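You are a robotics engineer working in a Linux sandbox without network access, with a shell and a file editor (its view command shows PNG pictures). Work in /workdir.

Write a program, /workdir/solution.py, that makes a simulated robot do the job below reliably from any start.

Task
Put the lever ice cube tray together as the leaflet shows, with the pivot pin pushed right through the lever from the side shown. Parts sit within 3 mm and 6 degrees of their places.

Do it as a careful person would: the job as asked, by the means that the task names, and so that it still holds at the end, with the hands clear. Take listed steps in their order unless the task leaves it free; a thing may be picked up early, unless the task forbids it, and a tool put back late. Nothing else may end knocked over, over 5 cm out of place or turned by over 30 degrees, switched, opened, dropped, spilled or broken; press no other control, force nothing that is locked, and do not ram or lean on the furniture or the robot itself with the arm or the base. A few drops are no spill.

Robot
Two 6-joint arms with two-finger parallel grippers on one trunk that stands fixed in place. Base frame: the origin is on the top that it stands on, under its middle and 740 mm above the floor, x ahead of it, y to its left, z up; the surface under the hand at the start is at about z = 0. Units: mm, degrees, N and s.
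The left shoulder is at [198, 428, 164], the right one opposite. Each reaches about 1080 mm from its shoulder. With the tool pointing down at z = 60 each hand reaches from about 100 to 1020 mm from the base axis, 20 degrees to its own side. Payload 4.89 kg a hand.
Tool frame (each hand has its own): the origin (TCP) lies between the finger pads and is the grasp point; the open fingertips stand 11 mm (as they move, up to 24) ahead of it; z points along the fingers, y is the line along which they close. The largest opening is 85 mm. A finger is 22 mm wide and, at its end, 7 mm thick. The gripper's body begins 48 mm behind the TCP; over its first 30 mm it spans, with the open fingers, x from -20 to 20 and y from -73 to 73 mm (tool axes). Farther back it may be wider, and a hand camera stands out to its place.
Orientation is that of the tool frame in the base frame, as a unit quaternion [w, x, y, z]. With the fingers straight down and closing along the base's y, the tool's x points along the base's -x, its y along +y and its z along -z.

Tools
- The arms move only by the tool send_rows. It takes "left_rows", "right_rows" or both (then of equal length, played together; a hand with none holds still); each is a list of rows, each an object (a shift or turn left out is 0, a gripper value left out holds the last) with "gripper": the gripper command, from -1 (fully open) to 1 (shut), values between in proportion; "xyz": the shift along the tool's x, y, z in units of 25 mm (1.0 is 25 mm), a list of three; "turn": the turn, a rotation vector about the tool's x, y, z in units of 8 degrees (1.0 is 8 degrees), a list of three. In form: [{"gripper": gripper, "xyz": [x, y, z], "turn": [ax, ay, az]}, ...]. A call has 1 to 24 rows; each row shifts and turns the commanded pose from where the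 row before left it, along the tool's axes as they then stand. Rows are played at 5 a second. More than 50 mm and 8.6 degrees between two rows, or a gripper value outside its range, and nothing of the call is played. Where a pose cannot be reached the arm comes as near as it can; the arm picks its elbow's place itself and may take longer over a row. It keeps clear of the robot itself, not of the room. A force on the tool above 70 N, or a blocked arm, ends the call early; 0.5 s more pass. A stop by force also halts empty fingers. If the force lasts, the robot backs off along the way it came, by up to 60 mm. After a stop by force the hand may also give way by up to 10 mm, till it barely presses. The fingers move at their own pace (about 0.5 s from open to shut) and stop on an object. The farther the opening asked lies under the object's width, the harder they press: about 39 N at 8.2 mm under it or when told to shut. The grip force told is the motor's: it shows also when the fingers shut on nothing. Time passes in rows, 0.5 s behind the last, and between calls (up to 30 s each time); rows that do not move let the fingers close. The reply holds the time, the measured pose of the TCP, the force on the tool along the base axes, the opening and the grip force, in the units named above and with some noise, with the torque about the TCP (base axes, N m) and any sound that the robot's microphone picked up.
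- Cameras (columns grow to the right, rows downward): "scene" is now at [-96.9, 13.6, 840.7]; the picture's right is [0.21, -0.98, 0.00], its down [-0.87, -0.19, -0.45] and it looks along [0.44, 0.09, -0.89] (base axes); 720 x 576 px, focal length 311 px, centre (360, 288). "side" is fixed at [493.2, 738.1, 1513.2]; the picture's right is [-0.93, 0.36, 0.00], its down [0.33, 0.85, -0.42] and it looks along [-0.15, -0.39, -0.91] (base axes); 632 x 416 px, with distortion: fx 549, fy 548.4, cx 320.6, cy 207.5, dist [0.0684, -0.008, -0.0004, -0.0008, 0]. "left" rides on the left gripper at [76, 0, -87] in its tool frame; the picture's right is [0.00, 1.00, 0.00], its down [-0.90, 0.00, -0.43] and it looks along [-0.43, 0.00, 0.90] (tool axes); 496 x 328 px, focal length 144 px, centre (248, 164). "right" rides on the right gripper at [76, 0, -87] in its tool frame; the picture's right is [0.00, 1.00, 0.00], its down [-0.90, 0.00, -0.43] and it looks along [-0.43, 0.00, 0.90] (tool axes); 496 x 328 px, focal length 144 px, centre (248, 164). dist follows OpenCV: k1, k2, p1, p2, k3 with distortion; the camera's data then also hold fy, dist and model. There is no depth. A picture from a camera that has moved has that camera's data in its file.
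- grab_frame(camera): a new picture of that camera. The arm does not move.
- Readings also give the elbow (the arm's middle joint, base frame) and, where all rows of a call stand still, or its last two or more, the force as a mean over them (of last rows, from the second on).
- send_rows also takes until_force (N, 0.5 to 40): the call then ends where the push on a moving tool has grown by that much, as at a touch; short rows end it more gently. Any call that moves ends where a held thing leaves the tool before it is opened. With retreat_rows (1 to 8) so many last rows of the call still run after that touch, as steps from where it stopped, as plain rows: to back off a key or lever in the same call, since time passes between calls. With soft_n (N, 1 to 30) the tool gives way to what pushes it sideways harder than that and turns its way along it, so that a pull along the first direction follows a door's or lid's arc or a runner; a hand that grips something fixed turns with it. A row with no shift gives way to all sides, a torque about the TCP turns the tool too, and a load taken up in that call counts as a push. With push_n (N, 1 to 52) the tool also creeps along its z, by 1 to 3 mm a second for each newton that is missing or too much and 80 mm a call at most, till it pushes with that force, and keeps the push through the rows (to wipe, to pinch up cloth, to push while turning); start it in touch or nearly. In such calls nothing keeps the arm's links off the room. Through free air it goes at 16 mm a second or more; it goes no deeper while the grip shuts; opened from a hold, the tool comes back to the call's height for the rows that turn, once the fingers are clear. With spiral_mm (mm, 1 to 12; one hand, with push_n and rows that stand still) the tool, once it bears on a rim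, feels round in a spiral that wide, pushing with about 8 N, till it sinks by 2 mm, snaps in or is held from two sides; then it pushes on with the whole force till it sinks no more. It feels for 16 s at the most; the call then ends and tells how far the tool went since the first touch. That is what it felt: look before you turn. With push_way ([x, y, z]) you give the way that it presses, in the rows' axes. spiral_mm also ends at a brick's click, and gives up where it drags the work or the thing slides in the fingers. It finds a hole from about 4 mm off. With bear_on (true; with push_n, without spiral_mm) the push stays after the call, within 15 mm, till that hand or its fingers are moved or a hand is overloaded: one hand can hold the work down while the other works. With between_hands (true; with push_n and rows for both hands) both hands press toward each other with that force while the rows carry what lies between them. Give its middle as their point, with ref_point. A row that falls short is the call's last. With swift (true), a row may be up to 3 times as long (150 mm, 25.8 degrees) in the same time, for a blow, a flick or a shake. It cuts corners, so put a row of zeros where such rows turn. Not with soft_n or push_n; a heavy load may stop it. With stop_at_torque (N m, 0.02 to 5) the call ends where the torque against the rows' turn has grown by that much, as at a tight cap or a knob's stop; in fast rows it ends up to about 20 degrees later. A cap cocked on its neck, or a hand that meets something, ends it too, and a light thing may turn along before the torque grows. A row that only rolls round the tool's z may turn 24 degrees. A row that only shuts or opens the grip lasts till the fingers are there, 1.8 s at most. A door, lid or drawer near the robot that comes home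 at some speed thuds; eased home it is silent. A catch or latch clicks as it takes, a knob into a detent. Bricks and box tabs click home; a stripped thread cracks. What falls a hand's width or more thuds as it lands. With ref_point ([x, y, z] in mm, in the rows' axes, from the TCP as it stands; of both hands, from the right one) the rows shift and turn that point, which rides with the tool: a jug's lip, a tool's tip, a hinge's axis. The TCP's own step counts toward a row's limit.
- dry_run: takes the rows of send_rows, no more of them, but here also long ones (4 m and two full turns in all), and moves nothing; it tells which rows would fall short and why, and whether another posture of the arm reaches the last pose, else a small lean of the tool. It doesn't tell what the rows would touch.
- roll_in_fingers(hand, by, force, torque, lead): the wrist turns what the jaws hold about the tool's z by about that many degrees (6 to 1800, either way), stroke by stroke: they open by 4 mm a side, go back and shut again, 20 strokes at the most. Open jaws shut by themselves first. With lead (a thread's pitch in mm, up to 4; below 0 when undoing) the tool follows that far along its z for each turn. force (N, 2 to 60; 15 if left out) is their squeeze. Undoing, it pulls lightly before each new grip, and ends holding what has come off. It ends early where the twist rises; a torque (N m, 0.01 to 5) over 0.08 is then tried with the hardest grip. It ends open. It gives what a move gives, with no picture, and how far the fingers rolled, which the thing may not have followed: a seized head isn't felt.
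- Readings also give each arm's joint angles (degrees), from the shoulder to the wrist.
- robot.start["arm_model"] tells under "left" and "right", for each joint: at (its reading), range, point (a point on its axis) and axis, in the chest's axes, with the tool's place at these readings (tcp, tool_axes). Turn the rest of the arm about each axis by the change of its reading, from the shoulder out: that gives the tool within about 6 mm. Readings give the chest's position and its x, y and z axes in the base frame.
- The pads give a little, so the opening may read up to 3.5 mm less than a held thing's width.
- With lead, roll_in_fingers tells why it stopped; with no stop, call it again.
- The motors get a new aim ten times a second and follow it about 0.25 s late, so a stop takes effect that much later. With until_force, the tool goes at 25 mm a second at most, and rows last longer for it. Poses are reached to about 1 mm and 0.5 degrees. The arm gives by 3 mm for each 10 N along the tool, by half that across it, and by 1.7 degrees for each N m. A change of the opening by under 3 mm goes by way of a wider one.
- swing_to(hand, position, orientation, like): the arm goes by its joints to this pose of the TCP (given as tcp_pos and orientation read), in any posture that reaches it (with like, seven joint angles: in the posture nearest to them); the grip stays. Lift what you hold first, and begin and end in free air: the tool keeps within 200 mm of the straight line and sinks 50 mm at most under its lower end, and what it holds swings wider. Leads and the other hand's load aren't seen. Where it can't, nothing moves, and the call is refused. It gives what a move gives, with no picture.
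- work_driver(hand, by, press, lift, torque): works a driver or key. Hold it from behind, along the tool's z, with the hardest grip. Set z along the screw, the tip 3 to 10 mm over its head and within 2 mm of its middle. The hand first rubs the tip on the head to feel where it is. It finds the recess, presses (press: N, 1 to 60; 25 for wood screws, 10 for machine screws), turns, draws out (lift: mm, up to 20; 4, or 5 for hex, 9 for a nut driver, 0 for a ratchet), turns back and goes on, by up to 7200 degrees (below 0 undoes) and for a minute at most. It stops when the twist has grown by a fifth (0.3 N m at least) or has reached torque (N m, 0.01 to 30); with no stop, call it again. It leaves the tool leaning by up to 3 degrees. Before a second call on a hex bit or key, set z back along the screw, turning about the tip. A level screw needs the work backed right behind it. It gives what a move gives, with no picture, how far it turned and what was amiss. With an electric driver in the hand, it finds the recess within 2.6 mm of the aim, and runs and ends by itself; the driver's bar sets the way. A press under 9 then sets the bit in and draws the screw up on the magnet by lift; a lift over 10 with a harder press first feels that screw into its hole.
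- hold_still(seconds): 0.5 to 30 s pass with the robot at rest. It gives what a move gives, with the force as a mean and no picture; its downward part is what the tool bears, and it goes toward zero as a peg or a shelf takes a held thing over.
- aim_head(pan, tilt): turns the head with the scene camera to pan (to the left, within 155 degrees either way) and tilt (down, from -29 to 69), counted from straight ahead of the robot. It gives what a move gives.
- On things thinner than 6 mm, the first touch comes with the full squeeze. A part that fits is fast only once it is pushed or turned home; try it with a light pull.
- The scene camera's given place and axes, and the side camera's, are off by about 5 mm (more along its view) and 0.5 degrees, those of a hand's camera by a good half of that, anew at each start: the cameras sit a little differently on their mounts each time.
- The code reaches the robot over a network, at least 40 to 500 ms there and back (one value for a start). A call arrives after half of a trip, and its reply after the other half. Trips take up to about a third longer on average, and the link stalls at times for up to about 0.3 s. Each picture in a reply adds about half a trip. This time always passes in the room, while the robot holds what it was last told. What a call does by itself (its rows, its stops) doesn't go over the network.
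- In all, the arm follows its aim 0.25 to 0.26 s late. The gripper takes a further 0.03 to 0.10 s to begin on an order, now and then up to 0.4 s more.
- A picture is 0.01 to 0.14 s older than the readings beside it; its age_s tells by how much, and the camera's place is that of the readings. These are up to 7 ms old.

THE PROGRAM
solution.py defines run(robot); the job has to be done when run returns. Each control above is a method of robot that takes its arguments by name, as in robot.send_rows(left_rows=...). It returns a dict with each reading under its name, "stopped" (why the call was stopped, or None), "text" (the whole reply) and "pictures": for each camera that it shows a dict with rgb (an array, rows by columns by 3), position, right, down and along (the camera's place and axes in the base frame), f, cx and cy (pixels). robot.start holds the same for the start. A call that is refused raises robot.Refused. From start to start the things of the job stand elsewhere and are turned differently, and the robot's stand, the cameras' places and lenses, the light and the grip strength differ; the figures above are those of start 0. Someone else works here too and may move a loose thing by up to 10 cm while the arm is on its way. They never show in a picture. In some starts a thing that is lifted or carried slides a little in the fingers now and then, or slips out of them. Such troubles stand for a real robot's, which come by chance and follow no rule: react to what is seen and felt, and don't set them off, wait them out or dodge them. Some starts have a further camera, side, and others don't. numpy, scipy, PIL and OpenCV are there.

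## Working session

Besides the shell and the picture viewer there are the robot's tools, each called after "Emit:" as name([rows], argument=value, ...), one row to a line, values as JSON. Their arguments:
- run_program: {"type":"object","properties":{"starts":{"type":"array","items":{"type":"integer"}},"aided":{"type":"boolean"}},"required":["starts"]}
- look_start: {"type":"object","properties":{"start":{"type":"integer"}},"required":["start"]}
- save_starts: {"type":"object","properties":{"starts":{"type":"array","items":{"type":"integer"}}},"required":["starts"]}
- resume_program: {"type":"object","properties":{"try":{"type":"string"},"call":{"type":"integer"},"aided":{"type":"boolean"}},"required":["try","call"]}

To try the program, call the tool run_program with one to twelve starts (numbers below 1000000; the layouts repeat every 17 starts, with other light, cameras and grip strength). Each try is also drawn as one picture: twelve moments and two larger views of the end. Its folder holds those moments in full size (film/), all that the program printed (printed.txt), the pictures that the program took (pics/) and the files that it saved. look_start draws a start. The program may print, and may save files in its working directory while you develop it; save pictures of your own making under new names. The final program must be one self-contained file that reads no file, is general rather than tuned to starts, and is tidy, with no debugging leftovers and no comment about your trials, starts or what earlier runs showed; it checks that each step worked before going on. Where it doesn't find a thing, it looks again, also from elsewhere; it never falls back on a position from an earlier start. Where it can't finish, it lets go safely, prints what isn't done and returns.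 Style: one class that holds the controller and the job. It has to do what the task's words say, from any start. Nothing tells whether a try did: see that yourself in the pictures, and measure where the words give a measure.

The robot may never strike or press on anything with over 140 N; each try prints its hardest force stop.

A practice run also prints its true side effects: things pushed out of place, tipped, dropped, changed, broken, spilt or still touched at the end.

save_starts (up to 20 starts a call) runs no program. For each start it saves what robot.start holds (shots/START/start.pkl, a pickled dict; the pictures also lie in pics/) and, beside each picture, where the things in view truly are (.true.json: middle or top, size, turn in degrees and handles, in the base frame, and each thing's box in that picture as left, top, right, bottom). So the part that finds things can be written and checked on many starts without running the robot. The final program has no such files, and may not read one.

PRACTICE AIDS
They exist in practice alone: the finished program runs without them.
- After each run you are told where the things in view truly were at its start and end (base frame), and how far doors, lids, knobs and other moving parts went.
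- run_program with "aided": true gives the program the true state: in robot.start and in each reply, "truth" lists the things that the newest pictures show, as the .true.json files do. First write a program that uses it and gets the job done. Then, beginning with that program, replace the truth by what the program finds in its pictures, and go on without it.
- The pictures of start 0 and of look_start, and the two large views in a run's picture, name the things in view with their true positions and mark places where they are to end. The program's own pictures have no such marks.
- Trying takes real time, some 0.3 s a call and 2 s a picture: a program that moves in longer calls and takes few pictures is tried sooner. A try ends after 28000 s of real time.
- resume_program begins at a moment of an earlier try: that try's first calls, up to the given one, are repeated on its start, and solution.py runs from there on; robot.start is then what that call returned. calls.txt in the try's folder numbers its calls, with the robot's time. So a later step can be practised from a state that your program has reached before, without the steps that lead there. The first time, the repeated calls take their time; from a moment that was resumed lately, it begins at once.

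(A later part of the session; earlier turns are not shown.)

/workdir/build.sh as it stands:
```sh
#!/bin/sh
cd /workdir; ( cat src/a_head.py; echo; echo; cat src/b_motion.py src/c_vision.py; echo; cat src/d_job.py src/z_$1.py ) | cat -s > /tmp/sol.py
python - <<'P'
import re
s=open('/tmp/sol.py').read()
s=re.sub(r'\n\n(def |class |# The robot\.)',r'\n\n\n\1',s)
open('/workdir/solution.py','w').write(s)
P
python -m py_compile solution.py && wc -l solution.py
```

```bash
cd /workdir && cat src/c_vision.py
```

```text
    # ------------------------------------------------------------------ pictures

    def look(self, hand):
        picture = self.call("grab_frame", camera=hand)["pictures"][hand]
        return self.make_view(hand, picture, self.tool(hand), self.width(hand))

    def make_view(self, hand, picture, tool, width):
        """A picture with its colours told relative to the table, and the fingers masked out."""
        axes = np.array([picture["right"], picture["down"], picture["along"]]).T
        tool = tool.copy()
        tool[:3, :3] = Rotation.from_matrix(axes @ CAMERA[:3, :3].T).as_matrix()
        view = SimpleNamespace(hand=hand, tool=tool, focal=picture["f"],
                               centre=np.array([picture["cx"], picture["cy"]]) - 0.5)
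        rgb = np.ascontiguousarray(picture["rgb"][..., :3])
        free = np.ones(rgb.shape[:2], np.uint8)
        for box in self.hand_boxes(width)[4:] + [(-20, 20, -45, 45, -90, -47)]:
            corners = self.project(view, apply(tool, lattice(box[:4] + (max(box[4], -85), box[5]), 999)))
            cv2.fillConvexPoly(free, cv2.convexHull(np.clip(corners, -3000, 3000).astype(np.int32)), 0)
        free[int(0.86 * len(free)):] = 0
        view.free = cv2.erode(free, np.ones((7, 7), np.uint8), borderValue=0).astype(np.float32)

        smooth = cv2.GaussianBlur(rgb.astype(np.float32), (0, 0), 0.6) + 3
        bluish = (view.free > 0) & (smooth[..., 2] > 1.12 * smooth[..., 0]) & (smooth[..., 1] > 50)
        table = np.median(smooth[bluish], axis=0) if bluish.sum() > 200 else np.array([118., 146., 162.])
        view.image = (smooth / table).astype(np.float32)
        red, green, blue = np.moveaxis(np.log(view.image), -1, 0)
        warm, cool = red - green + TABLE_TINT[0], blue - green + TABLE_TINT[1]
        hue, strength = np.degrees(np.arctan2(-cool, warm)), np.hypot(warm, cool)
        light = (red + green + blue) / 3
        bare = ramp((warm * TABLE_TINT[0] + cool * TABLE_TINT[1]) / np.dot(TABLE_TINT, TABLE_TINT), 0.35, 0.75)
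        lit = ramp(light, -1.1, -0.8)
        grey = (1 - bare) * ramp(strength, 0.26, 0.16) * lit
        brightness = rgb.mean(-1).astype(np.uint8)
        shade = np.log((cv2.medianBlur(brightness, 51) + 3.0) / smooth.mean(-1))
        colours = {
            "table": bare * lit,
            "grey": grey,
            "white": grey * ramp(light, 0, 0.25),
            "red": ramp(strength, 0.15, 0.3) * ramp(hue, -25, -5) * ramp(hue, 46, 36),
            "wood": ramp(strength, 0.06, 0.18) * ramp(hue, 33, 44) * ramp(hue, 76, 66) * lit,
            "yellow": ramp(strength, 0.08, 0.22) * ramp(hue, 62, 72) * ramp(hue, 135, 115),
            "dark": np.maximum(ramp(shade, 0.15, 0.5), 0.6 * grey) * (1 - 0.7 * bare) * ramp(warm, 0.5, 0.3),
            "lit": ramp(light, -1.0, -0.7),
        }
        view.colour = {name: layer.astype(np.float32) for name, layer in colours.items()}
        return view

    def project(self, view, points, mount=None):
        camera = view.tool @ (self.mount[view.hand] if mount is None else mount)
        local = (points - camera[:3, 3]) @ camera[:3, :3]
        return local[..., :2] / np.maximum(local[..., 2:], 1.0) * view.focal + view.centre

    @staticmethod
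    def sample(layer, pixels, smooth=cv2.INTER_LINEAR):
        """Reads a picture between its pixels; outside it there is zero."""
        pixels = np.clip(pixels, -99, 9999).astype(np.float32)
        pieces = [cv2.remap(layer, pixels[first:first + 30000], None, smooth)
                  for first in range(0, len(pixels), 30000)]
        return np.concatenate(pieces)

    def seen(self, views, colours, points, dark_hides=True):
        """The mean colours of points over several views, and how well each point shows."""
        total, weights = np.zeros((len(colours),) + points.shape[:-1]), np.zeros(points.shape[:-1])
        for view in views:
            pixels = self.project(view, points)
            weight = self.sample(view.free * view.colour["lit"] if dark_hides else view.free, pixels)
            weight = weight * (500 / np.linalg.norm(points[:, :1] - apply(view.tool, CAMERA[:3, 3]), axis=-1)) ** 3
            weights += weight
            total += [weight * self.sample(view.colour[colour], pixels) for colour in colours]
        return total / (weights + 1e-6), ramp(weights, 0, 0.45)

    def patch_score(self, name, views, poses):
        """How well a thing's colour fills its patch, with bare table round it; 1 is the best."""
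        colour, (x0, x1, y0, y1, z), border = PATCHES[name]
        pitch = np.sqrt((x1 - x0) * (y1 - y0) / 28)
        inside = lattice((x0, x1, y0, y1, z, z), pitch)
        around = lattice((x0 - border, x1 + border, y0 - border, y1 + border, z, z), pitch * 1.2)
        around = around[box_distance(around, (x0, x1, y0, y1, -99, 99)) > border - 0.1]
        points = np.einsum("nij,mj->nmi", poses[:, :3, :3], np.vstack([inside, around])) + poses[:, None, :3, 3]
        (own, table), shown = self.seen(views, (colour, "table"), points, name != "pin")
        count = len(inside)
        filled = np.mean((own * shown + 0.4 * (1 - shown))[:, :count], axis=1)
        framed = np.mean(((1 - own) * (0.5 + 0.5 * table) * shown + 0.6 * (1 - shown))[:, count:], axis=1)
        return filled * framed

    def search(self, name, views, near=None):
        """Finds a thing by its colour, anywhere or near a pose; gives its pose and a score."""
        rest = RESTING.get(name, np.eye(4))
        colour, (x0, x1, y0, y1, z), _ = PATCHES[name]
        middle = apply(rest, [(x0 + x1) / 2, 0, z])
        centred = frame(-middle[0], -middle[1]) @ rest
        step = np.clip((y1 - y0) / 5, 4, 30)
        spots = lattice(WORK_AREA + (middle[2], middle[2]), step)
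        if near is not None:
            spots = spots[np.linalg.norm(spots[:, :2] - near[:2, 3], axis=1) < 160]
        if name == "pin":
            for to_box, box in self.obstacles(("pin", "rail rest")):
                spots = spots[box_distance(apply(to_box, spots), box) > 4]
        if not len(spots):
            return None, 0.0
        (own,), shown = self.seen(views, (colour,), spots[:, None], name != "pin")
        spots = spots[(own * shown)[:, 0] > 0.4]
        if not len(spots):
            return None, 0.0

        def poses_at(places):
            poses = np.tile(np.eye(4), (len(places), 1, 1))
            poses[:, :3, :3] = Rotation.from_euler("z", places[:, 2:], degrees=True).as_matrix()
            poses[:, :2, 3] = places[:, :2]
            return poses @ centred

        turn = np.clip(1.2 * np.degrees((y1 - y0) / (x1 - x0)), 5, 15)
        yaws = {"pin": [0.0], "leaflet": np.arange(0, 360, 15.0)}.get(name, np.arange(0, 180, turn))
        spots = spots[::1 + len(spots) * len(yaws) // 12000]
        places = np.array([(x, y, yaw) for x, y, _ in spots for yaw in yaws])
        moves = lattice((-1, 1, -1, 1, -1, 1), 1) * [step, step, turn / 2]
        places = places[np.argsort(-self.patch_score(name, views, poses_at(places)))[:12]]
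        for scale in (1.5, 1, 1, 0.5, 0.5, 0.25, 0.12):
            tries = places[:, None] + scale * moves
            scores = self.patch_score(name, views, poses_at(tries.reshape(-1, 3))).reshape(len(places), -1)
            places = tries[np.arange(len(places)), scores.argmax(1)]
        best = scores.max(1).argmax()
        return poses_at(places)[best], scores.max()

    @staticmethod
    def stroke_samples(strokes):
        """Points on strokes, their directions and their widths."""
        points, directions, widths = [], [], []
        for x0, y0, x1, y1, z, width in strokes:
            length = np.hypot(x1 - x0, y1 - y0)
            count = int(np.clip(length / 1.5, 3, 40))
            points += list(np.linspace((x0, y0, z), (x1, y1, z), count))
            directions += [((x1 - x0) / length, (y1 - y0) / length, 0)] * count
            widths += [width] * count
        return np.array(points), np.array(directions), np.array(widths, float)

    def stroke_profiles(self, view, pose, samples, offsets, mount=None):
        """Across each visible stroke point: how much the picture looks like that stroke."""
        points, directions, widths = samples
        pixels = self.project(view, apply(pose, points), mount)
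        tangent = self.project(view, apply(pose, points + directions), mount) - pixels
        normal = tangent[:, ::-1] * [1, -1] / (np.linalg.norm(tangent, axis=1)[:, None] + 1e-9)
        sideways = np.cross(directions, [0, 0, 1]) * widths[:, None] / 2
        half = np.abs(np.sum((self.project(view, apply(pose, points + sideways), mount) - pixels) * normal, 1))
        shown = self.sample(view.free, pixels[:, None])[:, 0] > 0.99

        def slope(shift):
            spots = pixels[:, None] + (offsets + shift[:, None])[..., None] * normal[:, None]
            return (self.sample(view.image, spots + 0.5 * normal[:, None], cv2.INTER_CUBIC)
                    - self.sample(view.image, spots - 0.5 * normal[:, None], cv2.INTER_CUBIC))

        half = np.where(widths != 0, np.hypot(half, 0.9), 0)
        rise, fall = slope(-half), slope(half)
        product = np.mean(rise * fall, axis=-1) * np.where(widths == 0, 1, -1)[:, None]
        strength = np.sqrt(np.maximum(product, 0)) * ((widths >= 0)[:, None] | (rise.sum(-1) > 0))
        peaks = np.zeros_like(strength)
        middle = strength[:, 1:-1]
        peaks[:, 1:-1] = (middle >= strength[:, :-2]) * (middle > strength[:, 2:]) * middle ** 2 / (middle ** 2 + 0.05 ** 2)
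        return shown, normal, peaks

    def stroke_evidence(self, strokes, views, span, place, loose, spacing=0.125):
        """What pictures show across a thing's strokes, and how the strokes move with its coordinates.

        place gives the thing's pose and the camera's mount for a step of the coordinates.
        """
        samples = self.stroke_samples(strokes)
        offsets = np.arange(-span - 1, span + 1.01, spacing)
        pose, mount = place(np.zeros(12))
        probes = [place(0.1 * np.eye(12)[index]) for index in loose]
        slopes, peaks = [], []
        for view in views:
            shown, normal, found = self.stroke_profiles(view, pose, samples, offsets, mount)
            pixels = self.project(view, apply(pose, samples[0]), mount)
            changes = [self.project(view, apply(moved, samples[0]), turned) - pixels for moved, turned in probes]
            slopes.append(np.sum(np.array(changes) * normal, -1).T[shown] / 0.1)
            peaks.append(found[shown])
        return offsets, np.vstack(slopes), np.vstack(peaks)

    def align(self, name, guesses, views, shift=7.0, turn=4.0, aside=7.0):
        """Tries all shifts and turns round some guesses at a thing's pose, then fits the best."""
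        length = EXTENT[name][1]
        grid = lattice((-aside, aside, -turn * length / 57.3, turn * length / 57.3, 0, 0), 0.9)[:, :2]
        grid[:, 1] *= 57.3 / length
        span = 1.3 * (aside + turn * length / 57.3)

        def votes(strokes, start):
            if not strokes:
                return 0
            offsets, slopes, peaks = self.stroke_evidence(
                strokes, views, span, lambda step: (start @ nudge(step[:6]), None), (1, 5), 0.25)
            near = np.maximum(maximum_filter1d(peaks, 5, axis=1), 0.6 * maximum_filter1d(peaks, 9, axis=1))
            index = np.clip((slopes @ grid.T - offsets[0]) / 0.25 + 0.5, 0, len(offsets) - 1).astype(int)
            return np.sum(np.take_along_axis(near, index, 1) - 0.3, axis=0)

        best, found = -np.inf, guesses[0]
        for guess in guesses:
            for along in np.linspace(-shift, shift, int(1.7 * shift) + 1):
                start = guess @ frame(along)
                scores = votes(STROKES[name], start) - votes(VOIDS.get(name), start)
                scores -= (along / shift) ** 2 + (grid[:, 0] / aside) ** 2 + (grid[:, 1] / turn) ** 2
                if scores.max() > best:
                    across, yaw = grid[scores.argmax()]
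                    best, found = scores.max(), start @ frame(0, across, 0, yaw)
        return self.fit(name, found, views, reach=2.0)

    def fit(self, name, pose, views, freedom=(4, 4, 0, 0, 0, 3), reach=5.0, calibrate=False):
        """Fits a thing's strokes to pictures; freedom tells how far each coordinate may be off.

        Gives the pose and the share of the strokes that were found.
        """
        spread = np.array(tuple(freedom) + ((2, 2, 4, 0.4, 0.4, 0.4) if calibrate else (0,) * 6), float)
        loose = np.flatnonzero(spread)
        values, prior = np.zeros(12), np.diag(1 / spread[loose] ** 2)

        def place(step):
            trial = values + step
            return pose @ nudge(trial[:6]), CAMERA @ nudge(trial[6:]) if calibrate else None

        for span in (reach, max(reach / 2, 2.0), 2.0):
            offsets, slopes, peaks = self.stroke_evidence(STROKES[name], views, span, place, loose)
            if len(slopes) < 10:
                return pose, 0.0
            step = np.zeros(len(loose))
            for sigma in np.geomspace(0.5 * span, max(0.5, span / 6), 8):
                match = peaks * np.exp(-0.5 * ((offsets - (slopes @ step)[:, None]) / sigma) ** 2)
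                support = match.sum(1)
                aim = match @ offsets / (support + 1e-9)
                weight = 2 * support / (support + 0.4)
                system = slopes.T @ (weight[:, None] * slopes) + prior
                step = np.linalg.solve(system, slopes.T @ (weight * aim) - prior @ values[loose])
            values[loose] += step
        found, mount = place(0)
        if calibrate:
            self.mount[views[0].hand] = mount
        return found, float(np.minimum(support, 1).mean())
```

```bash
cd /workdir && cat src/d_job.py src/z_debug.py src/z_final.py
```

```text
    # ------------------------------------------------------------------ finding things

    def note(self, name, pose):
        """Keeps a thing's pose, end for end as before; a stand and its plate go together."""
        if name in self.known and name in ("pan", *STANDS.values()):
            if abs(wrap(heading(pose) - heading(self.known[name]))) > 90:
                pose = pose @ frame(yaw=180)
        self.known[name] = pose
        for part, perch in self.perch.items():
            if name == STANDS[part]:
                self.known[part] = pose @ perch
            elif name == part:
                self.known[STANDS[part]] = pose @ inverse(perch)

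    def seek(self, names, hands=HANDS):
        """Searches the table from above, from ever more places until the things show."""
        views, scores = [], {}
        for spots in OVERVIEWS:
            for hand in hands:
                self.park(OTHER[hand])
                for x, y, yaw in spots:
                    spot = frame(x, SIDE[hand] * y, 330, -SIDE[hand] * yaw) @ DOWN
                    if self.go(hand, spot, None if self.load[hand] else 85):
                        views.append(self.look(hand))
            for name in names:
                pose, scores[name] = self.search(name, views)
                if scores[name] > 0.6 * FOUND[name]:
                    self.note(name, pose)
            if all(scores[name] > FOUND[name] for name in names):
                return
        for name in names:
            if scores[name] <= 0.6 * FOUND[name]:
                raise RuntimeError(f"the {name} is nowhere to be seen")

    def viewpoint(self, hand, name, turn, higher=0, outward=0):
        """The tool pose that puts the camera over a thing, with both of its ends in view."""
        x0, x1, _, _, _, top = EXTENT[name]
        half = (x1 - x0) / 2
        place = apply(self.known[name], [x0 + half, 0, top + max(150, 1.65 * half) + higher])
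        offset = place[:2] - self.base[hand][:2]
        place[:2] += outward * offset / np.linalg.norm(offset)
        ahead = 0.4 * half if turn % 180 == 0 else 0
        return frame(*place, heading(self.known[name]) + turn) @ DOWN @ frame(ahead) @ frame(*-CAMERA[:3, 3])

    def inspect(self, hand, name, yaw):
        """Takes a close picture of a thing, with the hand turned as nearly to yaw as it can be."""
        turns = sorted((0, 90, 180, 270), key=lambda turn: abs(wrap(heading(self.known[name]) + turn - yaw)))
        loaded = self.load[hand]
        for higher, outward in ((0, 0), (50, 0), (50, 60), (120, 0), (120, 120)):
            for turn in turns:
                if loaded and not self.holds(hand):
                    return None
                if self.go(hand, self.viewpoint(hand, name, turn, higher, outward), None if loaded else 85):
                    return self.look(hand)
        return None

    def recognise(self, name, view):
        """Finds a thing in a close picture, at or near the place where it was; None if it isn't there."""
        anchor = STANDS.get(name, name)
        rough, score = self.search(anchor, [view], self.known[anchor])
        if score > 0.7 * FOUND[anchor]:
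            if anchor != name and gap(rough, self.known[anchor])[0] > 30:
                self.note(anchor, rough)
        elif name in ("rail", "lever", "pin"):
            return None
        guesses, limits = [self.known[name]], {}
        if name == "pin":
            guesses = [rough @ frame(-8, yaw=yaw) @ frame(8) for yaw in range(0, 360, 30)]
            limits = {"shift": 5, "aside": 5, "turn": 17}
        elif name == "rail":
            guesses = [rough, up(-rough[2, 3], rough)]
        elif name == "lever":
            guesses, limits = [rough, rough @ frame(yaw=180)], {"shift": 14}
        elif name == "spine":
            guesses, limits = [guesses[0], guesses[0] @ frame(yaw=180)], {"shift": 18}
        elif name == "divider":
            limits = {"shift": 9, "aside": 18}
        elif score > 0.4:
            guesses.append(rough)
        pose, share = self.align(name, guesses, [view], **limits)
        return pose if share > FITTED[name] else None

    def locate(self, hand, name, yaw):
        """Measures where a thing is now. False if it isn't near its last place, None if there is no view."""
        for _ in range(3):
            before = self.known[name]
            view = self.inspect(hand, name, yaw)
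            if view is None:
                return None
            pose = self.recognise(name, view)
            if pose is not None:
                self.note(name, pose)
            if np.linalg.norm((self.known[name] - before)[:2, 3]) < 20:
                return pose is not None
        return False

    def locate_pan(self, hand, yaw):
        loaded = self.load[hand]
        for _ in range(3):
            if self.locate(hand, "pan", yaw) or loaded and not self.holds(hand):
                return
            self.seek(["pan"], [hand])
        raise RuntimeError("the pan can't be measured")

    def use(self, hand):
        """Gives the work area to one hand; at first its camera's mount is measured on the pan."""
        self.park(OTHER[hand])
        for _ in range(3):
            if hand in self.calibrated:
                return
            self.locate_pan(hand, heading(self.tool(hand)))
            views = [self.look(hand)]
            now = round(wrap(heading(self.tool(hand)) - heading(self.known["pan"])) / 90) * 90
            for turn, higher in ((90, 0), (180, 0), (-90, 0), (0, 70)):
                if any(self.go(hand, self.viewpoint(hand, "pan", now + turn, higher + extra), 85) for extra in (0, 50)):
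                    views.append(self.look(hand))
            pose, share = self.fit("pan", self.known["pan"], views, (6, 6, 0, 0, 0, 4), 7.0, calibrate=True)
            if share > 0.7:
                self.note("pan", pose)
                self.calibrated.add(hand)
            else:
                self.mount[hand] = CAMERA
        if hand not in self.calibrated:
            raise RuntimeError(f"the {hand} hand's camera can't be measured")

    # ------------------------------------------------------------------ picking and placing

    def holds(self, hand):
        load = self.load[hand]
        if load and self.width(hand) < max(1.2, load.width - 6):
            self.load[hand] = None
        return self.load[hand] is not None

    def in_tray(self, name):
        place = (inverse(self.known["pan"]) @ self.known[name])[:3, 3]
        return abs(place[0]) < 125 and abs(place[1]) < 45

    def plans(self, hand, name, handling, seat):
        """The ways in which a hand can take a part to its seat in the tray, the handiest first."""
        pose, pan, options = self.known[name], self.known["pan"], []
        seats = [seat, seat @ frame(yaw=180)] if name in ("divider", "rail") else [seat]
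        for lean, place, flip, seat in product((0, 10, -10, 20, -20, 30, -30, 40, -40), handling.places, (0, 180), seats):
            tips = max(handling.tips, 1.0 - pose[2, 3]) + 11 * abs(np.sin(np.radians(lean)))
            grip = frame(place, 0, tips, flip, lean) @ DOWN @ frame(z=-self.tip_reach(handling.width))
            arms = [self.posture(hand, at) for at in (pose @ grip, pan @ seat @ grip, self.tool(hand))]
            if all(arm and arm.room > 8 for arm in arms[:2]):
                rolls = [arm.roll if arm else 0 for arm in arms]
                cost = (15 * abs(lean) + 4 * abs(abs(place) - abs(handling.places[0]))
                        + 0.5 * abs(rolls[1] - rolls[0]) + 0.2 * abs(rolls[2] - rolls[0]))
                options.append(SimpleNamespace(hand=hand, name=name, grip=grip, seat=seat, origin=pose, cost=cost,
                                               **vars(handling)))
        under = (name, STANDS.get(name), "rail rest", "pan" if self.in_tray(name) else None)
        dead_ends = 0
        for needed, plan in product((2.5, -6), sorted(options, key=lambda option: option.cost)):
            grasp, seated = pose @ plan.grip, pan @ plan.seat @ plan.grip
            openings = [plan.width + play for play in (24, 14, 8)
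                        if min(self.clearance(hand, [grasp, up(30, grasp)], plan.width + play, skip=under)) > needed]
            if not openings or min(self.clearance(hand, [seated], plan.width + 8, skip=("pan", name))) < 5:
                continue
            lifted = up(plan.lift, grasp)
            carry = next(self.clear_routes(hand, lifted, self.over_seat(plan), plan.width, plan), None)
            if carry:
                plan.opening, plan.legs = openings[0], ([grasp], [lifted], carry, [seated])
                yield plan
            else:
                dead_ends += 1
                if dead_ends == 4:
                    return

    def over_seat(self, plan, offset=np.eye(4)):
        """The tool pose that holds a part over its seat, clear of the tray."""
        return up(self.tray_height + 20 - plan.seat[2, 3], self.known["pan"] @ plan.seat @ offset @ plan.grip)

    def take(self, name, handling, seat):
        """Finds a part and lifts it; gives the plan for it, or None if it wasn't found or held."""
        first = {hand: next(self.plans(hand, name, handling, seat), None) for hand in HANDS}

        def effort(hand):
            distance = sum(np.linalg.norm(self.known[name][:2, 3] - at[:2])
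                           for at in (self.base[hand], 0.5 * (self.tool(hand)[:3, 3] + self.base[hand])))
            return distance / 2 + (first[hand].cost if first[hand] else 600)

        for hand in sorted(HANDS, key=effort):
            self.use(hand)
            if not self.in_tray(name):
                found = self.locate(hand, name, heading(self.known[name] @ first[hand].grip if first[hand]
                                                        else self.tool(hand)))
                if found is None:
                    continue
                if not found:
                    self.missing(name)
                    return None
            for plan in islice(self.plans(hand, name, handling, seat), 14):
                grasp = plan.origin @ plan.grip
                top = max(plan.origin[2, 3] + EXTENT[name][5], self.tray_height * self.in_tray(name))
                for height in (40, 80):
                    hover = up(top + height - grasp[2, 3], grasp)
                    if self.go(hand, hover, plan.opening, plan.legs):
                        return plan if self.pick(plan, hover) else None
        if name == "spine":
            self.known["pan"] = self.known["pan"] @ frame(yaw=180)
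        self.seek([STANDS.get(name, name)])
        return None

    def missing(self, name):
        """A part isn't where it was: there is the next divider to try, or the table to search."""
        if name == "divider":
            self.next_divider()
        else:
            self.seek([STANDS.get(name, name)])

    def pick(self, plan, hover):
        hand, grasp = plan.hand, plan.origin @ plan.grip
        self.settle(hand, hover)
        self.shift(hand, grasp, 5, until_force=8)
        if (self.tool(hand) - grasp)[2, 3] < 4:
            self.set_opening(hand, 0)
            error = (inverse(grasp) @ self.tool(hand))[:3, 3]
            plan.grip = plan.grip @ frame(error[0], 0, error[2])
            self.load[hand] = plan
            if self.holds(hand) and self.width(hand) < plan.width + 2.5:
                self.rise(hand, plan.lift)
                if self.holds(hand):
                    return True
            elif plan.name == "divider" and not self.holds(hand) and not self.in_tray("divider"):
                self.next_divider()
            self.load[hand] = None
            self.set_opening(hand, plan.opening)
        self.shift(hand, up(max(0, (hover - self.tool(hand))[2, 3]), self.tool(hand)))
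        return False

    def release(self, plan):
        self.set_opening(plan.hand, plan.width + 8)
        self.load[plan.hand] = None
        self.rise(plan.hand, self.tray_height + 40 - self.tool(plan.hand)[2, 3])

    def put_back(self, plan):
        """Sets a held part down where it was taken, or else where the hand is."""
        hand = plan.hand
        grasp = plan.origin @ plan.grip
        if any(self.go(hand, up(height, grasp)) for height in (plan.lift, plan.lift + 40)):
            self.settle(hand, up(plan.lift, grasp))
        if self.holds(hand):
            depth = (self.tool(hand) - grasp)[2, 3] + 3
            self.shift(hand, up(-depth, self.tool(hand)), 4, until_force=6)
            self.release(plan)

    def approach(self, plan, offset):
        """Measures the pan and brings the held part over its seat."""
        hand = plan.hand
        self.locate_pan(hand, heading(self.over_seat(plan)))
        seated = self.known["pan"] @ plan.seat @ plan.grip
        return self.holds(hand) and self.go(hand, self.over_seat(plan, offset), then=[[seated]])

    def lower_in(self, plan):
        """Lowers the held part into its seat; where it stands proud, tries a little to one side."""
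        hand = plan.hand
        for attempt, (along, across) in enumerate(NUDGES):
            if not self.approach(plan, frame(along, across)):
                return False
            aim = self.known["pan"] @ plan.seat @ frame(along, across) @ plan.grip
            self.shift(hand, up(plan.entry + 18, aim), 10)
            self.settle(hand, up(plan.entry + 18, aim))
            self.shift(hand, up(-3, aim), 4, until_force=8)
            proud = (self.tool(hand) - aim)[2, 3]
            if not self.holds(hand) or proud < (7 if attempt == 0 and plan.name == "rail" else 14.5):
                return True
            self.rise(hand, (self.over_seat(plan) - self.tool(hand))[2, 3])
        return False

    def pivot_place(self, hand):
        pose, _ = self.align("pan", [self.known["pan"]], [self.look(hand)], aside=12, turn=5)
        return apply(pose, [PIVOT_X, 0, 0])

    def push_in(self, plan):
        """Pushes the held pin through the lever. A pin that misses shoves the light tray along."""
        hand = plan.hand
        for across, height in PIN_NUDGES:
            if not self.approach(plan, frame(-32, across)):
                return False

            def at(depth):
                return self.known["pan"] @ plan.seat @ frame(depth, across, height) @ plan.grip

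            if not self.shift(hand, at(-32), 5, until_force=6):
                self.settle(hand, at(-32))
                before = self.pivot_place(hand)
                if not any(self.shift(hand, at(depth), 2, until_force=6)
                           or np.linalg.norm(self.pivot_place(hand) - before) > 2.2 for depth in (-16, -7)):
                    self.shift(hand, at(1.5), 2, until_force=6)
                    return True
                self.shift(hand, at(-34), 4)
            self.rise(hand, 40)
        return False

    def feel(self, hand, spot):
        """Presses the shut fingers on a spot; gives how far above it they stop."""
        turns = sorted((0, 180), key=lambda turn: abs(wrap(heading(spot) + turn - heading(self.tool(hand)))))
        for lean, turn in product((0, 15, -15, 30, -30), turns):
            target = spot @ frame(0, 0, 11 * abs(np.sin(np.radians(lean))), turn, lean) @ DOWN
            target = target @ frame(z=-self.tip_reach(0))
            hover = up(self.tray_height + 12 - spot[2, 3], target)
            if self.go(hand, hover, 0, [[target]]):
                self.shift(hand, up(-7, target), 4, until_force=5)
                height = (self.tool(hand) - target)[2, 3]
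                self.rise(hand, (hover - self.tool(hand))[2, 3])
                return height
        return 0.0

    def offset_in_tray(self, hand, name, seat):
        """Looks at a part in the tray; gives its pose relative to its seat, or None if it isn't there."""
        self.known[name] = self.known["pan"] @ seat
        view = self.inspect(hand, name, heading(self.tool(hand)))
        if view is None:
            return np.eye(4)
        pan, share = self.align("pan", [self.known["pan"]], [view])
        if share > FITTED["pan"]:
            self.known["pan"] = pan
        pose, share = self.align(name, [self.known["pan"] @ seat], [view], 9, 12 if name == "pin" else 4)
        if share < 0.8 * FITTED[name]:
            return None
        self.known[name] = pose
        return inverse(self.known["pan"] @ seat) @ pose

    def seated(self, plan):
        """Checks a part that was let go, by touch and by sight; if it is amiss, notes where it lies."""
        hand, name, seat = plan.hand, plan.name, plan.seat
        if name == "pin":
            return self.pin_home(plan)
        heights = [self.feel(hand, self.known["pan"] @ seat @ frame(*spot)) for spot in TOUCHES[name]]
        if name == "spine" and heights[0] < -5 and heights[1] > 20:
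            self.known["pan"] = self.known["pan"] @ frame(yaw=180)
            heights = [self.feel(hand, self.known["pan"] @ seat @ frame(*spot)) for spot in TOUCHES[name]]
        if min(heights) < -4:
            self.known[name] = plan.origin
            return False
        self.known[name] = up(np.mean(heights), self.known["pan"] @ seat)
        if max(heights) > 2.2:
            return False
        if name == "lever":
            offset = self.offset_in_tray(hand, name, seat)
            self.pivot_shift = 0.0 if offset is None else offset[0, 3]
            return abs(self.pivot_shift) < 1.6
        return True

    def pin_home(self, plan):
        """Looks at the pin's knob and pushes it on with the shut fingers while it stands off."""
        hand = plan.hand
        for _ in range(3):
            offset = self.offset_in_tray(hand, "pin", plan.seat)
            if offset is None:
                self.known["pin"] = plan.origin
                return False
            if offset[0, 3] > -1.8:
                return True
            behind, home = (self.known["pan"] @ plan.seat @ frame(depth, 0, 2) @ plan.grip
                            for depth in (offset[0, 3] - 17, -9.5))
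            if self.go(hand, up(35, behind), 0) and not self.shift(hand, behind, 4, until_force=5):
                self.shift(hand, home, 2, until_force=6)
                self.shift(hand, behind, 4)
            self.rise(hand, 35)
        return False

    def install(self, name, seat, handling=None):
        """Takes a part and puts it in its seat, anew until it is found to sit there."""
        for _ in range(12):
            plan = self.take(name, handling or HANDLING[name], seat)
            if plan is None:
                continue
            if self.push_in(plan) if name == "pin" else self.lower_in(plan):
                self.tray_height = max(self.tray_height, seat[2, 3] + EXTENT[name][5])
                self.release(plan)
                if self.seated(plan):
                    del self.known[name]
                    return
            elif self.holds(plan.hand):
                self.put_back(plan)
        raise RuntimeError(f"the {name} doesn't go into its place")

    # ------------------------------------------------------------------ the job

    def survey(self):
        for hand in HANDS:
            self.rise(hand, max(0, 340 - self.tool(hand)[2, 3]))
        self.seek(["leaflet", "pan", "spine stand", "divider stand", "rail", "lever", "pin"])
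        self.known["rail rest"] = up(-self.known["rail"][2, 3], self.known["rail"])

    def fit_spine(self):
        """The post goes to that end of the pan where a hand has the most room for the pin."""
        def room(pan):
            poses = [pan @ frame(PIVOT_X, -39, 75, yaw) @ DOWN for yaw in (90, -90)]
            rooms = [list(self.clearance(hand, poses, 25, skip=("pan", "spine", "rail", "lever", "pin")))
                     for hand in HANDS]
            return np.clip(rooms, 0, 60).sum() + 0.1 * apply(pan, [PIVOT_X, 0, 0]) @ [1, -1, 0]

        self.known["pan"] = max(self.known["pan"], self.known["pan"] @ frame(yaw=180), key=room)
        self.install("spine", frame(z=FLOOR))
        del self.perch["spine"]

    def next_divider(self):
        """Turns to the next slot of the stand, starting at the end that is nearer to the pan."""
        if not self.stand_slots:
            if "divider" in self.perch:
                self.seek(["divider stand"])
            stand, pan = self.known["divider stand"], self.known["pan"]
            self.stand_slots = sorted(STAND_SLOTS, key=lambda x: np.linalg.norm((stand @ frame(x) - pan)[:2, 3]))
        self.perch["divider"] = frame(self.stand_slots.pop(0), 0, STAND_FLOOR, 90)
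        self.note("divider stand", self.known["divider stand"])

    def fit_dividers(self):
        for slot in SLOTS:
            self.next_divider()
            self.install("divider", frame(slot, 0, FLOOR, -90), BESIDE_POST if slot == SLOTS[-1] else None)
        del self.perch["divider"]

    def fit_rail(self):
        self.install("rail", frame(z=36))

    def fit_lever(self):
        self.install("lever", frame(15.5, 0, 47))

    def fit_pin(self):
        self.install("pin", frame(PIVOT_X + 0.6 * self.pivot_shift, -7, 50.5, 90))

    def withdraw(self):
        for hand in HANDS:
            try:
                if self.holds(hand):
                    self.put_back(self.load[hand])
                self.park(hand)
            except (RuntimeError, self.robot.Refused) as trouble:
                print(trouble)

    def run(self):
        steps = {"survey": self.survey, "spine": self.fit_spine, "dividers": self.fit_dividers,
                 "link rail": self.fit_rail, "lever": self.fit_lever, "pivot pin": self.fit_pin}
        try:
            for name in list(steps):
                steps[name]()
                del steps[name]
            print("The tray is assembled.")
        except (RuntimeError, self.robot.Refused) as trouble:
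            print(f"Not done: {', '.join(steps)} ({trouble}).")
        self.withdraw()


def run(robot):
    import pickle, sys, functools, traceback, time
    np.set_printoptions(precision=1, suppress=True, linewidth=200)
    NAMES = {'ice cube pan': 'pan', 'slotted spine': 'spine', 'link rail': 'rail', 'pivot pin': 'pin'}
    job = TrayJob(robot)
    snaps, log, stack, last = [], [], [], {'truth': None}
    out = sys.stdout
    sys.stdout = open('log.txt', 'w')

    def true_pose(t):
        n = NAMES.get(t['name'], t['name']); x, y, _ = t['centre']; T = frame(x, y, t['foot_top_z'][0], t['yaw'])
        if n == 'divider': T = T @ frame(yaw=90)
        if n == 'pin': T = T @ frame(yaw=90) @ frame(-4)
        if n == 'leaflet': T = T @ frame(yaw=90) @ frame(-96) @ frame(yaw=180, pitch=65)
        return n, T

    def versus(name, P):
        C = [(true_pose(t)[1], t) for t in last['truth'] or [] if true_pose(t)[0] == name]
        if not C or P is None: return ''
        T, t = min(C, key=lambda c: np.linalg.norm((c[0] - P)[:2, 3])); d = inverse(T) @ P
        return f"err {d[:3, 3]} {wrap(heading(P) - heading(T), 360 if name in ('spine', 'lever', 'pin') else 180):.1f} tilt {t['tilt']}"

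    def say(*a): print(f"{job.state['t']:4.0f}", ' ' * len(stack), *a, flush=True)

    def wrapper(name, report):
        inner = getattr(job, name)

        def outer(*a, **k):
            stack.append(name)
            try: r = inner(*a, **k)
            finally: stack.pop()
            text = report(r, *a, **k)
            if text: say(name, text)
            return r
        setattr(job, name, outer)

    plain = job.call

    def call(control, **k):
        r = plain(control, **k)
        if r.get('truth') is not None and control == 'grab_frame': last['truth'] = r['truth']
        log.append(dict(control=control, args=k, tag='/'.join(stack), reply={a: b for a, b in r.items() if a != 'pictures'}))
        if control == 'grab_frame':
            h = k['camera']; L = job.load[h]
            snaps.append(dict(tag='/'.join(stack), hand=h, pic=r['pictures'][h], tool=job.tool(h), width=job.width(h), t=job.state['t'],
                              truth=r.get('truth'), mount=job.mount[h], known=dict(job.known), load=L and (L.name, L.grip)))
            if L and r.get('truth'):
                E = job.tool(h) @ inverse(L.grip); x = EXTENT[L.name]
                c = apply(E, [(x[0] + x[1]) / 2, 0, x[5] / 2])
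                C = [t for t in r['truth'] if true_pose(t)[0] == L.name]
                if C:
                    t = min(C, key=lambda t: np.linalg.norm(t['centre'] - c)); d = (t['centre'] - c) @ E[:3, :3]
                    if np.abs(d).max() > 1.5: say('INHAND', L.name, d, 'tilt', t['tilt'])
        elif (r['stopped'] and 'changed' not in r['stopped']) or r.get('sound'):
            say('STOP', '/'.join(stack), r['stopped'], r.get('sound'))
        return r
    job.call = call

    def placed(r, plan):
        text = f'{plan.name} {r}'
        return text

    def inhand(r, plan):
        s = job.state; h = plan.hand
        d = inverse(job.known['pan'] @ plan.seat @ plan.grip) @ job.tool(h)
        return f"{plan.name} {r} off {d[:3, 3]} F {np.array(s[h + '_ft_force']) @ job.tool(h)[:3, :3]} w {job.width(h)}"

    wrapper('search', lambda r, n, v, near=None: f'{n} {r[1]:.2f} {versus(n, r[0])}' if near is None or r[1] < FOUND[n] else '')
    wrapper('align', lambda r, n, *a, **k: f'{n} {r[1]:.2f} {versus(n, r[0])} #{len(snaps) - 1}')
    wrapper('fit', lambda r, n, *a, **k: f'cal {r[1]:.2f} {len(a[1])} {versus(n, r[0])}' if k.get('calibrate') else '')
    wrapper('go', lambda r, h, T, *a, **k: '' if r else f'FAIL {h} {T[:3, 3]} {heading(T):.0f}')
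    wrapper('locate', lambda r, h, n, y: '' if r else f'{n} {r}')
    wrapper('seek', lambda r, n, *a: str(n))
    wrapper('pick', lambda r, p, hv: f'{p.hand} {p.name} {r} grip {p.grip[:3, 3]} x {p.grip[:3, 0]} w {job.width(p.hand)}')
    wrapper('approach', lambda r, p, o: f'{r} {o[:2, 3]}' if not r or o[:2, 3].any() else '')
    wrapper('lower_in', inhand); wrapper('push_in', inhand)
    wrapper('pivot_place', lambda r, h: str(r))
    wrapper('feel', lambda r, *a: f'{r:.1f}')
    wrapper('offset_in_tray', lambda r, h, n, s: f'{n} {None if r is None else (r[:2, 3], round(heading(r), 1))}')
    wrapper('seated', placed); wrapper('put_back', placed)
    wrapper('missing', lambda r, n: n)
    for n in ('inspect', 'park', 'use', 'release', 'take', 'settle'): wrapper(n, lambda *a, **k: '')
    try:
        job.run()
    except Exception:
        print(traceback.format_exc())
    finally:
        say('cpu', time.process_time())
        pickle.dump(snaps, open('snaps.pkl', 'wb')); pickle.dump(log, open('log.pkl', 'wb'))
        sys.stdout.close(); sys.stdout = out
        print([l for l in open('log.txt') if l.startswith(('The tray', 'Not done', 'Traceback'))])


def run(robot):
    TrayJob(robot).run()
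```

```bash
cd /workdir && ./build.sh debug && ls runs | tail -5
```

```text
1206 solution.py
013_start29
013_start30
013_start31
013_start32
013_start33
```

Emit:
run_program(starts=[0,1,2,3,5,6], aided=true)

```text
start 0: the program ran to its end; ended at 1559 s after 1395 calls; force stops 0; side effects: none; picture: runs/014_start0/film.png
truly, at the start (base frame, mm): ice cube pan middle [280.0, 109.0, 19.0], turned 66.0 degrees; slotted spine middle [504.0, -207.0, 36.0], turned -117.0 degrees; divider middle [311.0, 530.0, 29.0], turned -59.0 degrees; divider middle [332.0, 494.0, 29.0], turned -59.0 degrees; divider middle [354.0, 458.0, 29.0], turned -59.0 degrees; divider middle [375.0, 422.0, 29.0], turned -59.0 degrees; divider middle [397.0, 386.0, 29.0], turned -59.0 degrees; divider middle [418.0, 350.0, 29.0], turned -59.0 degrees; link rail middle [282.0, -216.0, 18.0], turned -97.0 degrees; lever middle [143.0, -196.0, 10.0], turned 136.0 degrees; pivot pin middle [444.0, -24.0, 7.0], turned -107.0 degrees; leaflet middle [603.0, 229.0, 133.0], turned -93.0 degrees; spine stand middle [504.0, -207.0, 8.0], turned -117.0 degrees; divider stand middle [364.0, 440.0, 9.0], turned -59.0 degrees; rail rest middle [282.0, -216.0, 6.0], turned -97.0 degrees
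truly, at the end (base frame, mm): ice cube pan middle [281.0, 111.0, 19.0], turned 66.0 degrees; slotted spine middle [282.0, 112.0, 35.0], turned -114.0 degrees; divider middle [310.0, 532.0, 29.0], turned -59.0 degrees; divider middle [332.0, 496.0, 29.0], turned -59.0 degrees; divider middle [352.0, 459.0, 29.0], turned -59.0 degrees; divider middle [289.0, 127.0, 28.0], turned -114.0 degrees; divider middle [302.0, 158.0, 28.0], turned -114.0 degrees; divider middle [316.0, 189.0, 28.0], turned -114.0 degrees; link rail middle [282.0, -216.0, 18.0], turned -97.0 degrees; lever middle [143.0, -196.0, 10.0], turned 136.0 degrees; pivot pin middle [444.0, -24.0, 7.0], turned -107.0 degrees
["Not done: dividers, link rail, lever, pivot pin (the divider doesn't go into its place).\n"]

start 1: the program ran to its end; ended at 181 s after 105 calls; force stops 0; side effects: none; picture: runs/014_start1/film.png
truly, at the start (base frame, mm): ice cube pan middle [231.0, 40.0, 19.0], turned -49.0 degrees; slotted spine middle [435.0, -297.0, 36.0], turned -77.0 degrees; divider middle [282.0, 437.0, 29.0], turned -118.0 degrees; divider middle [263.0, 400.0, 29.0], turned -118.0 degrees; divider middle [243.0, 363.0, 29.0], turned -118.0 degrees; divider middle [224.0, 326.0, 29.0], turned -118.0 degrees; divider middle [204.0, 288.0, 29.0], turned -118.0 degrees; divider middle [185.0, 251.0, 29.0], turned -118.0 degrees; link rail middle [301.0, -212.0, 18.0], turned -77.0 degrees; lever middle [144.0, -189.0, 10.0], turned 134.0 degrees; pivot pin middle [451.0, 12.0, 7.0], turned -77.0 degrees; leaflet middle [595.0, -62.0, 133.0], turned -90.0 degrees; rail rest middle [301.0, -212.0, 6.0], turned -77.0 degrees; spine stand middle [435.0, -297.0, 8.0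], turned -77.0 degrees
truly, at the end (base frame, mm): ice cube pan middle [231.0, 40.0, 19.0], turned -49.0 degrees; slotted spine middle [231.0, 40.0, 35.0], turned -49.0 degrees; divider middle [282.0, 437.0, 29.0], turned -118.0 degrees; divider middle [263.0, 400.0, 29.0], turned -118.0 degrees; divider middle [243.0, 363.0, 29.0], turned -118.0 degrees; divider middle [224.0, 326.0, 29.0], turned -118.0 degrees; divider middle [204.0, 288.0, 29.0], turned -118.0 degrees; divider middle [185.0, 251.0, 29.0], turned -118.0 degrees; link rail middle [301.0, -212.0, 18.0], turned -77.0 degrees; lever middle [144.0, -189.0, 10.0], turned 134.0 degrees; pivot pin middle [451.0, 12.0, 7.0], turned -77.0 degrees
["Not done: dividers, link rail, lever, pivot pin (the pan can't be measured).\n"]

start 2: the program ran to its end; ended at 1563 s after 1422 calls; force stops 0; side effects: none; picture: runs/014_start2/film.png
truly, at the start (base frame, mm): ice cube pan middle [218.0, -10.0, 19.0], turned 6.0 degrees; slotted spine middle [442.0, -345.0, 36.0], turned -91.0 degrees; divider middle [283.0, 439.0, 29.0], turned -88.0 degrees; divider middle [284.0, 397.0, 29.0], turned -88.0 degrees; divider middle [285.0, 355.0, 29.0], turned -88.0 degrees; divider middle [287.0, 313.0, 29.0], turned -88.0 degrees; divider middle [288.0, 271.0, 29.0], turned -88.0 degrees; divider middle [289.0, 229.0, 29.0], turned -88.0 degrees; link rail middle [350.0, -306.0, 18.0], turned -97.0 degrees; lever middle [106.0, -209.0, 10.0], turned -149.0 degrees; pivot pin middle [442.0, -25.0, 7.0], turned -73.0 degrees; leaflet middle [652.0, -95.0, 133.0], turned -75.0 degrees; divider stand middle [286.0, 334.0, 9.0], turned -88.0 degrees; rail rest middle [350.0, -306.0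, 6.0], turned -97.0 degrees; spine stand middle [442.0, -345.0, 8.0], turned -91.0 degrees
truly, at the end (base frame, mm): ice cube pan middle [223.0, -10.0, 19.0], turned 6.0 degrees; slotted spine middle [224.0, -10.0, 35.0], turned 6.0 degrees; divider middle [283.0, 439.0, 29.0], turned -88.0 degrees; divider middle [284.0, 397.0, 29.0], turned -88.0 degrees; divider middle [279.0, 356.0, 29.0], turned -88.0 degrees; divider middle [207.0, -12.0, 28.0], turned -174.0 degrees; divider middle [173.0, -15.0, 28.0], turned -174.0 degrees; divider middle [139.0, -19.0, 28.0], turned -174.0 degrees; link rail middle [350.0, -306.0, 18.0], turned -97.0 degrees; lever middle [106.0, -209.0, 10.0], turned -149.0 degrees; pivot pin middle [442.0, -25.0, 7.0], turned -73.0 degrees
["Not done: dividers, link rail, lever, pivot pin (the divider doesn't go into its place).\n"]

start 3: the program ran to its end; ended at 169 s after 89 calls; force stops 0; side effects: none; picture: runs/014_start3/film.png
truly, at the start (base frame, mm): ice cube pan middle [375.0, -15.0, 19.0], turned -169.0 degrees; slotted spine middle [469.0, -449.0, 36.0], turned -77.0 degrees; divider middle [360.0, 317.0, 29.0], turned -86.0 degrees; divider middle [363.0, 275.0, 29.0], turned -86.0 degrees; divider middle [366.0, 233.0, 29.0], turned -86.0 degrees; divider middle [369.0, 191.0, 29.0], turned -86.0 degrees; divider middle [372.0, 149.0, 29.0], turned -86.0 degrees; divider middle [375.0, 107.0, 29.0], turned -86.0 degrees; link rail middle [339.0, -429.0, 18.0], turned -114.0 degrees; lever middle [191.0, -496.0, 10.0], turned -101.0 degrees; pivot pin middle [414.0, -250.0, 7.0], turned -70.0 degrees; divider stand middle [367.0, 212.0, 9.0], turned -86.0 degrees; leaflet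 middle [657.0, -47.0, 133.0], turned -99.0 degrees
truly, at the end (base frame, mm): ice cube pan middle [375.0, -15.0, 19.0], turned -169.0 degrees; slotted spine middle [469.0, -449.0, 36.0], turned -77.0 degrees; divider middle [360.0, 317.0, 29.0], turned -86.0 degrees; divider middle [363.0, 275.0, 29.0], turned -86.0 degrees; divider middle [366.0, 233.0, 29.0], turned -86.0 degrees; divider middle [369.0, 191.0, 29.0], turned -86.0 degrees; divider middle [372.0, 149.0, 29.0], turned -86.0 degrees; divider middle [375.0, 107.0, 29.0], turned -86.0 degrees; link rail middle [339.0, -429.0, 18.0], turned -114.0 degrees; lever middle [191.0, -496.0, 10.0], turned -101.0 degrees; pivot pin middle [414.0, -250.0, 7.0], turned -70.0 degrees
['Not done: spine, dividers, link rail, lever, pivot pin (the pan is nowhere to be seen).\n']

start 5: the program ran to its end; ended at 70 s after 49 calls; force stops 0; side effects: none; picture: runs/014_start5/film.png
truly, at the start (base frame, mm): ice cube pan middle [201.0, -99.0, 19.0], turned 29.0 degrees; slotted spine middle [493.0, -401.0, 36.0], turned -72.0 degrees; divider middle [266.0, 331.0, 29.0], turned -89.0 degrees; divider middle [267.0, 289.0, 29.0], turned -89.0 degrees; divider middle [267.0, 247.0, 29.0], turned -89.0 degrees; divider middle [268.0, 205.0, 29.0], turned -89.0 degrees; divider middle [268.0, 163.0, 29.0], turned -89.0 degrees; divider middle [269.0, 121.0, 29.0], turned -89.0 degrees; link rail middle [366.0, -326.0, 18.0], turned -65.0 degrees; lever middle [192.0, -307.0, 10.0], turned 157.0 degrees; pivot pin middle [479.0, -89.0, 7.0], turned -121.0 degrees; leaflet middle [665.0, 37.0, 133.0], turned -91.0 degrees; rail rest middle [366.0, -326.0, 6.0], turned -65.0 degrees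; spine stand middle [493.0, -401.0, 8.0], turned -72.0 degrees
truly, at the end (base frame, mm): ice cube pan middle [201.0, -99.0, 19.0], turned 29.0 degrees; slotted spine middle [493.0, -401.0, 36.0], turned -72.0 degrees; divider middle [266.0, 331.0, 29.0], turned -89.0 degrees; divider middle [267.0, 289.0, 29.0], turned -89.0 degrees; divider middle [267.0, 247.0, 29.0], turned -89.0 degrees; divider middle [268.0, 205.0, 29.0], turned -89.0 degrees; divider middle [268.0, 163.0, 29.0], turned -89.0 degrees; divider middle [269.0, 121.0, 29.0], turned -89.0 degrees; link rail middle [366.0, -326.0, 18.0], turned -65.0 degrees; lever middle [192.0, -307.0, 10.0], turned 157.0 degrees; pivot pin middle [479.0, -89.0, 7.0], turned -121.0 degrees
["Not done: spine, dividers, link rail, lever, pivot pin (the pan can't be measured).\n"]

start 6: the program ran to its end; ended at 478 s after 293 calls; force stops 0; side effects: none; picture: runs/014_start6/film.png
truly, at the start (base frame, mm): ice cube pan middle [275.0, 28.0, 19.0], turned 177.0 degrees; slotted spine middle [378.0, -330.0, 36.0], turned -81.0 degrees; divider middle [252.0, 399.0, 29.0], turned -59.0 degrees; divider middle [273.0, 363.0, 29.0], turned -59.0 degrees; divider middle [295.0, 327.0, 29.0], turned -59.0 degrees; divider middle [316.0, 291.0, 29.0], turned -59.0 degrees; divider middle [338.0, 255.0, 29.0], turned -59.0 degrees; divider middle [359.0, 219.0, 29.0], turned -59.0 degrees; link rail middle [279.0, -217.0, 18.0], turned -88.0 degrees; lever middle [72.0, -253.0, 10.0], turned -161.0 degrees; pivot pin middle [368.0, -77.0, 7.0], turned -54.0 degrees; leaflet middle [558.0, -58.0, 133.0], turned -80.0 degrees; divider stand middle [306.0, 309.0, 9.0], turned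 -59.0 degrees; rail rest middle [279.0, -217.0, 6.0], turned -88.0 degrees
truly, at the end (base frame, mm): ice cube pan middle [275.0, 27.0, 19.0], turned 177.0 degrees; slotted spine middle [276.0, 27.0, 35.0], turned -3.0 degrees; divider middle [252.0, 399.0, 29.0], turned -59.0 degrees; divider middle [273.0, 363.0, 29.0], turned -59.0 degrees; divider middle [295.0, 327.0, 29.0], turned -59.0 degrees; divider middle [316.0, 291.0, 29.0], turned -59.0 degrees; divider middle [338.0, 255.0, 29.0], turned -59.0 degrees; divider middle [359.0, 219.0, 29.0], turned -59.0 degrees; link rail middle [279.0, -217.0, 18.0], turned -88.0 degrees; lever middle [72.0, -253.0, 10.0], turned -161.0 degrees; pivot pin middle [368.0, -77.0, 7.0], turned -54.0 degrees
["Not done: spine, dividers, link rail, lever, pivot pin (the spine doesn't go into its place).\n"]
```

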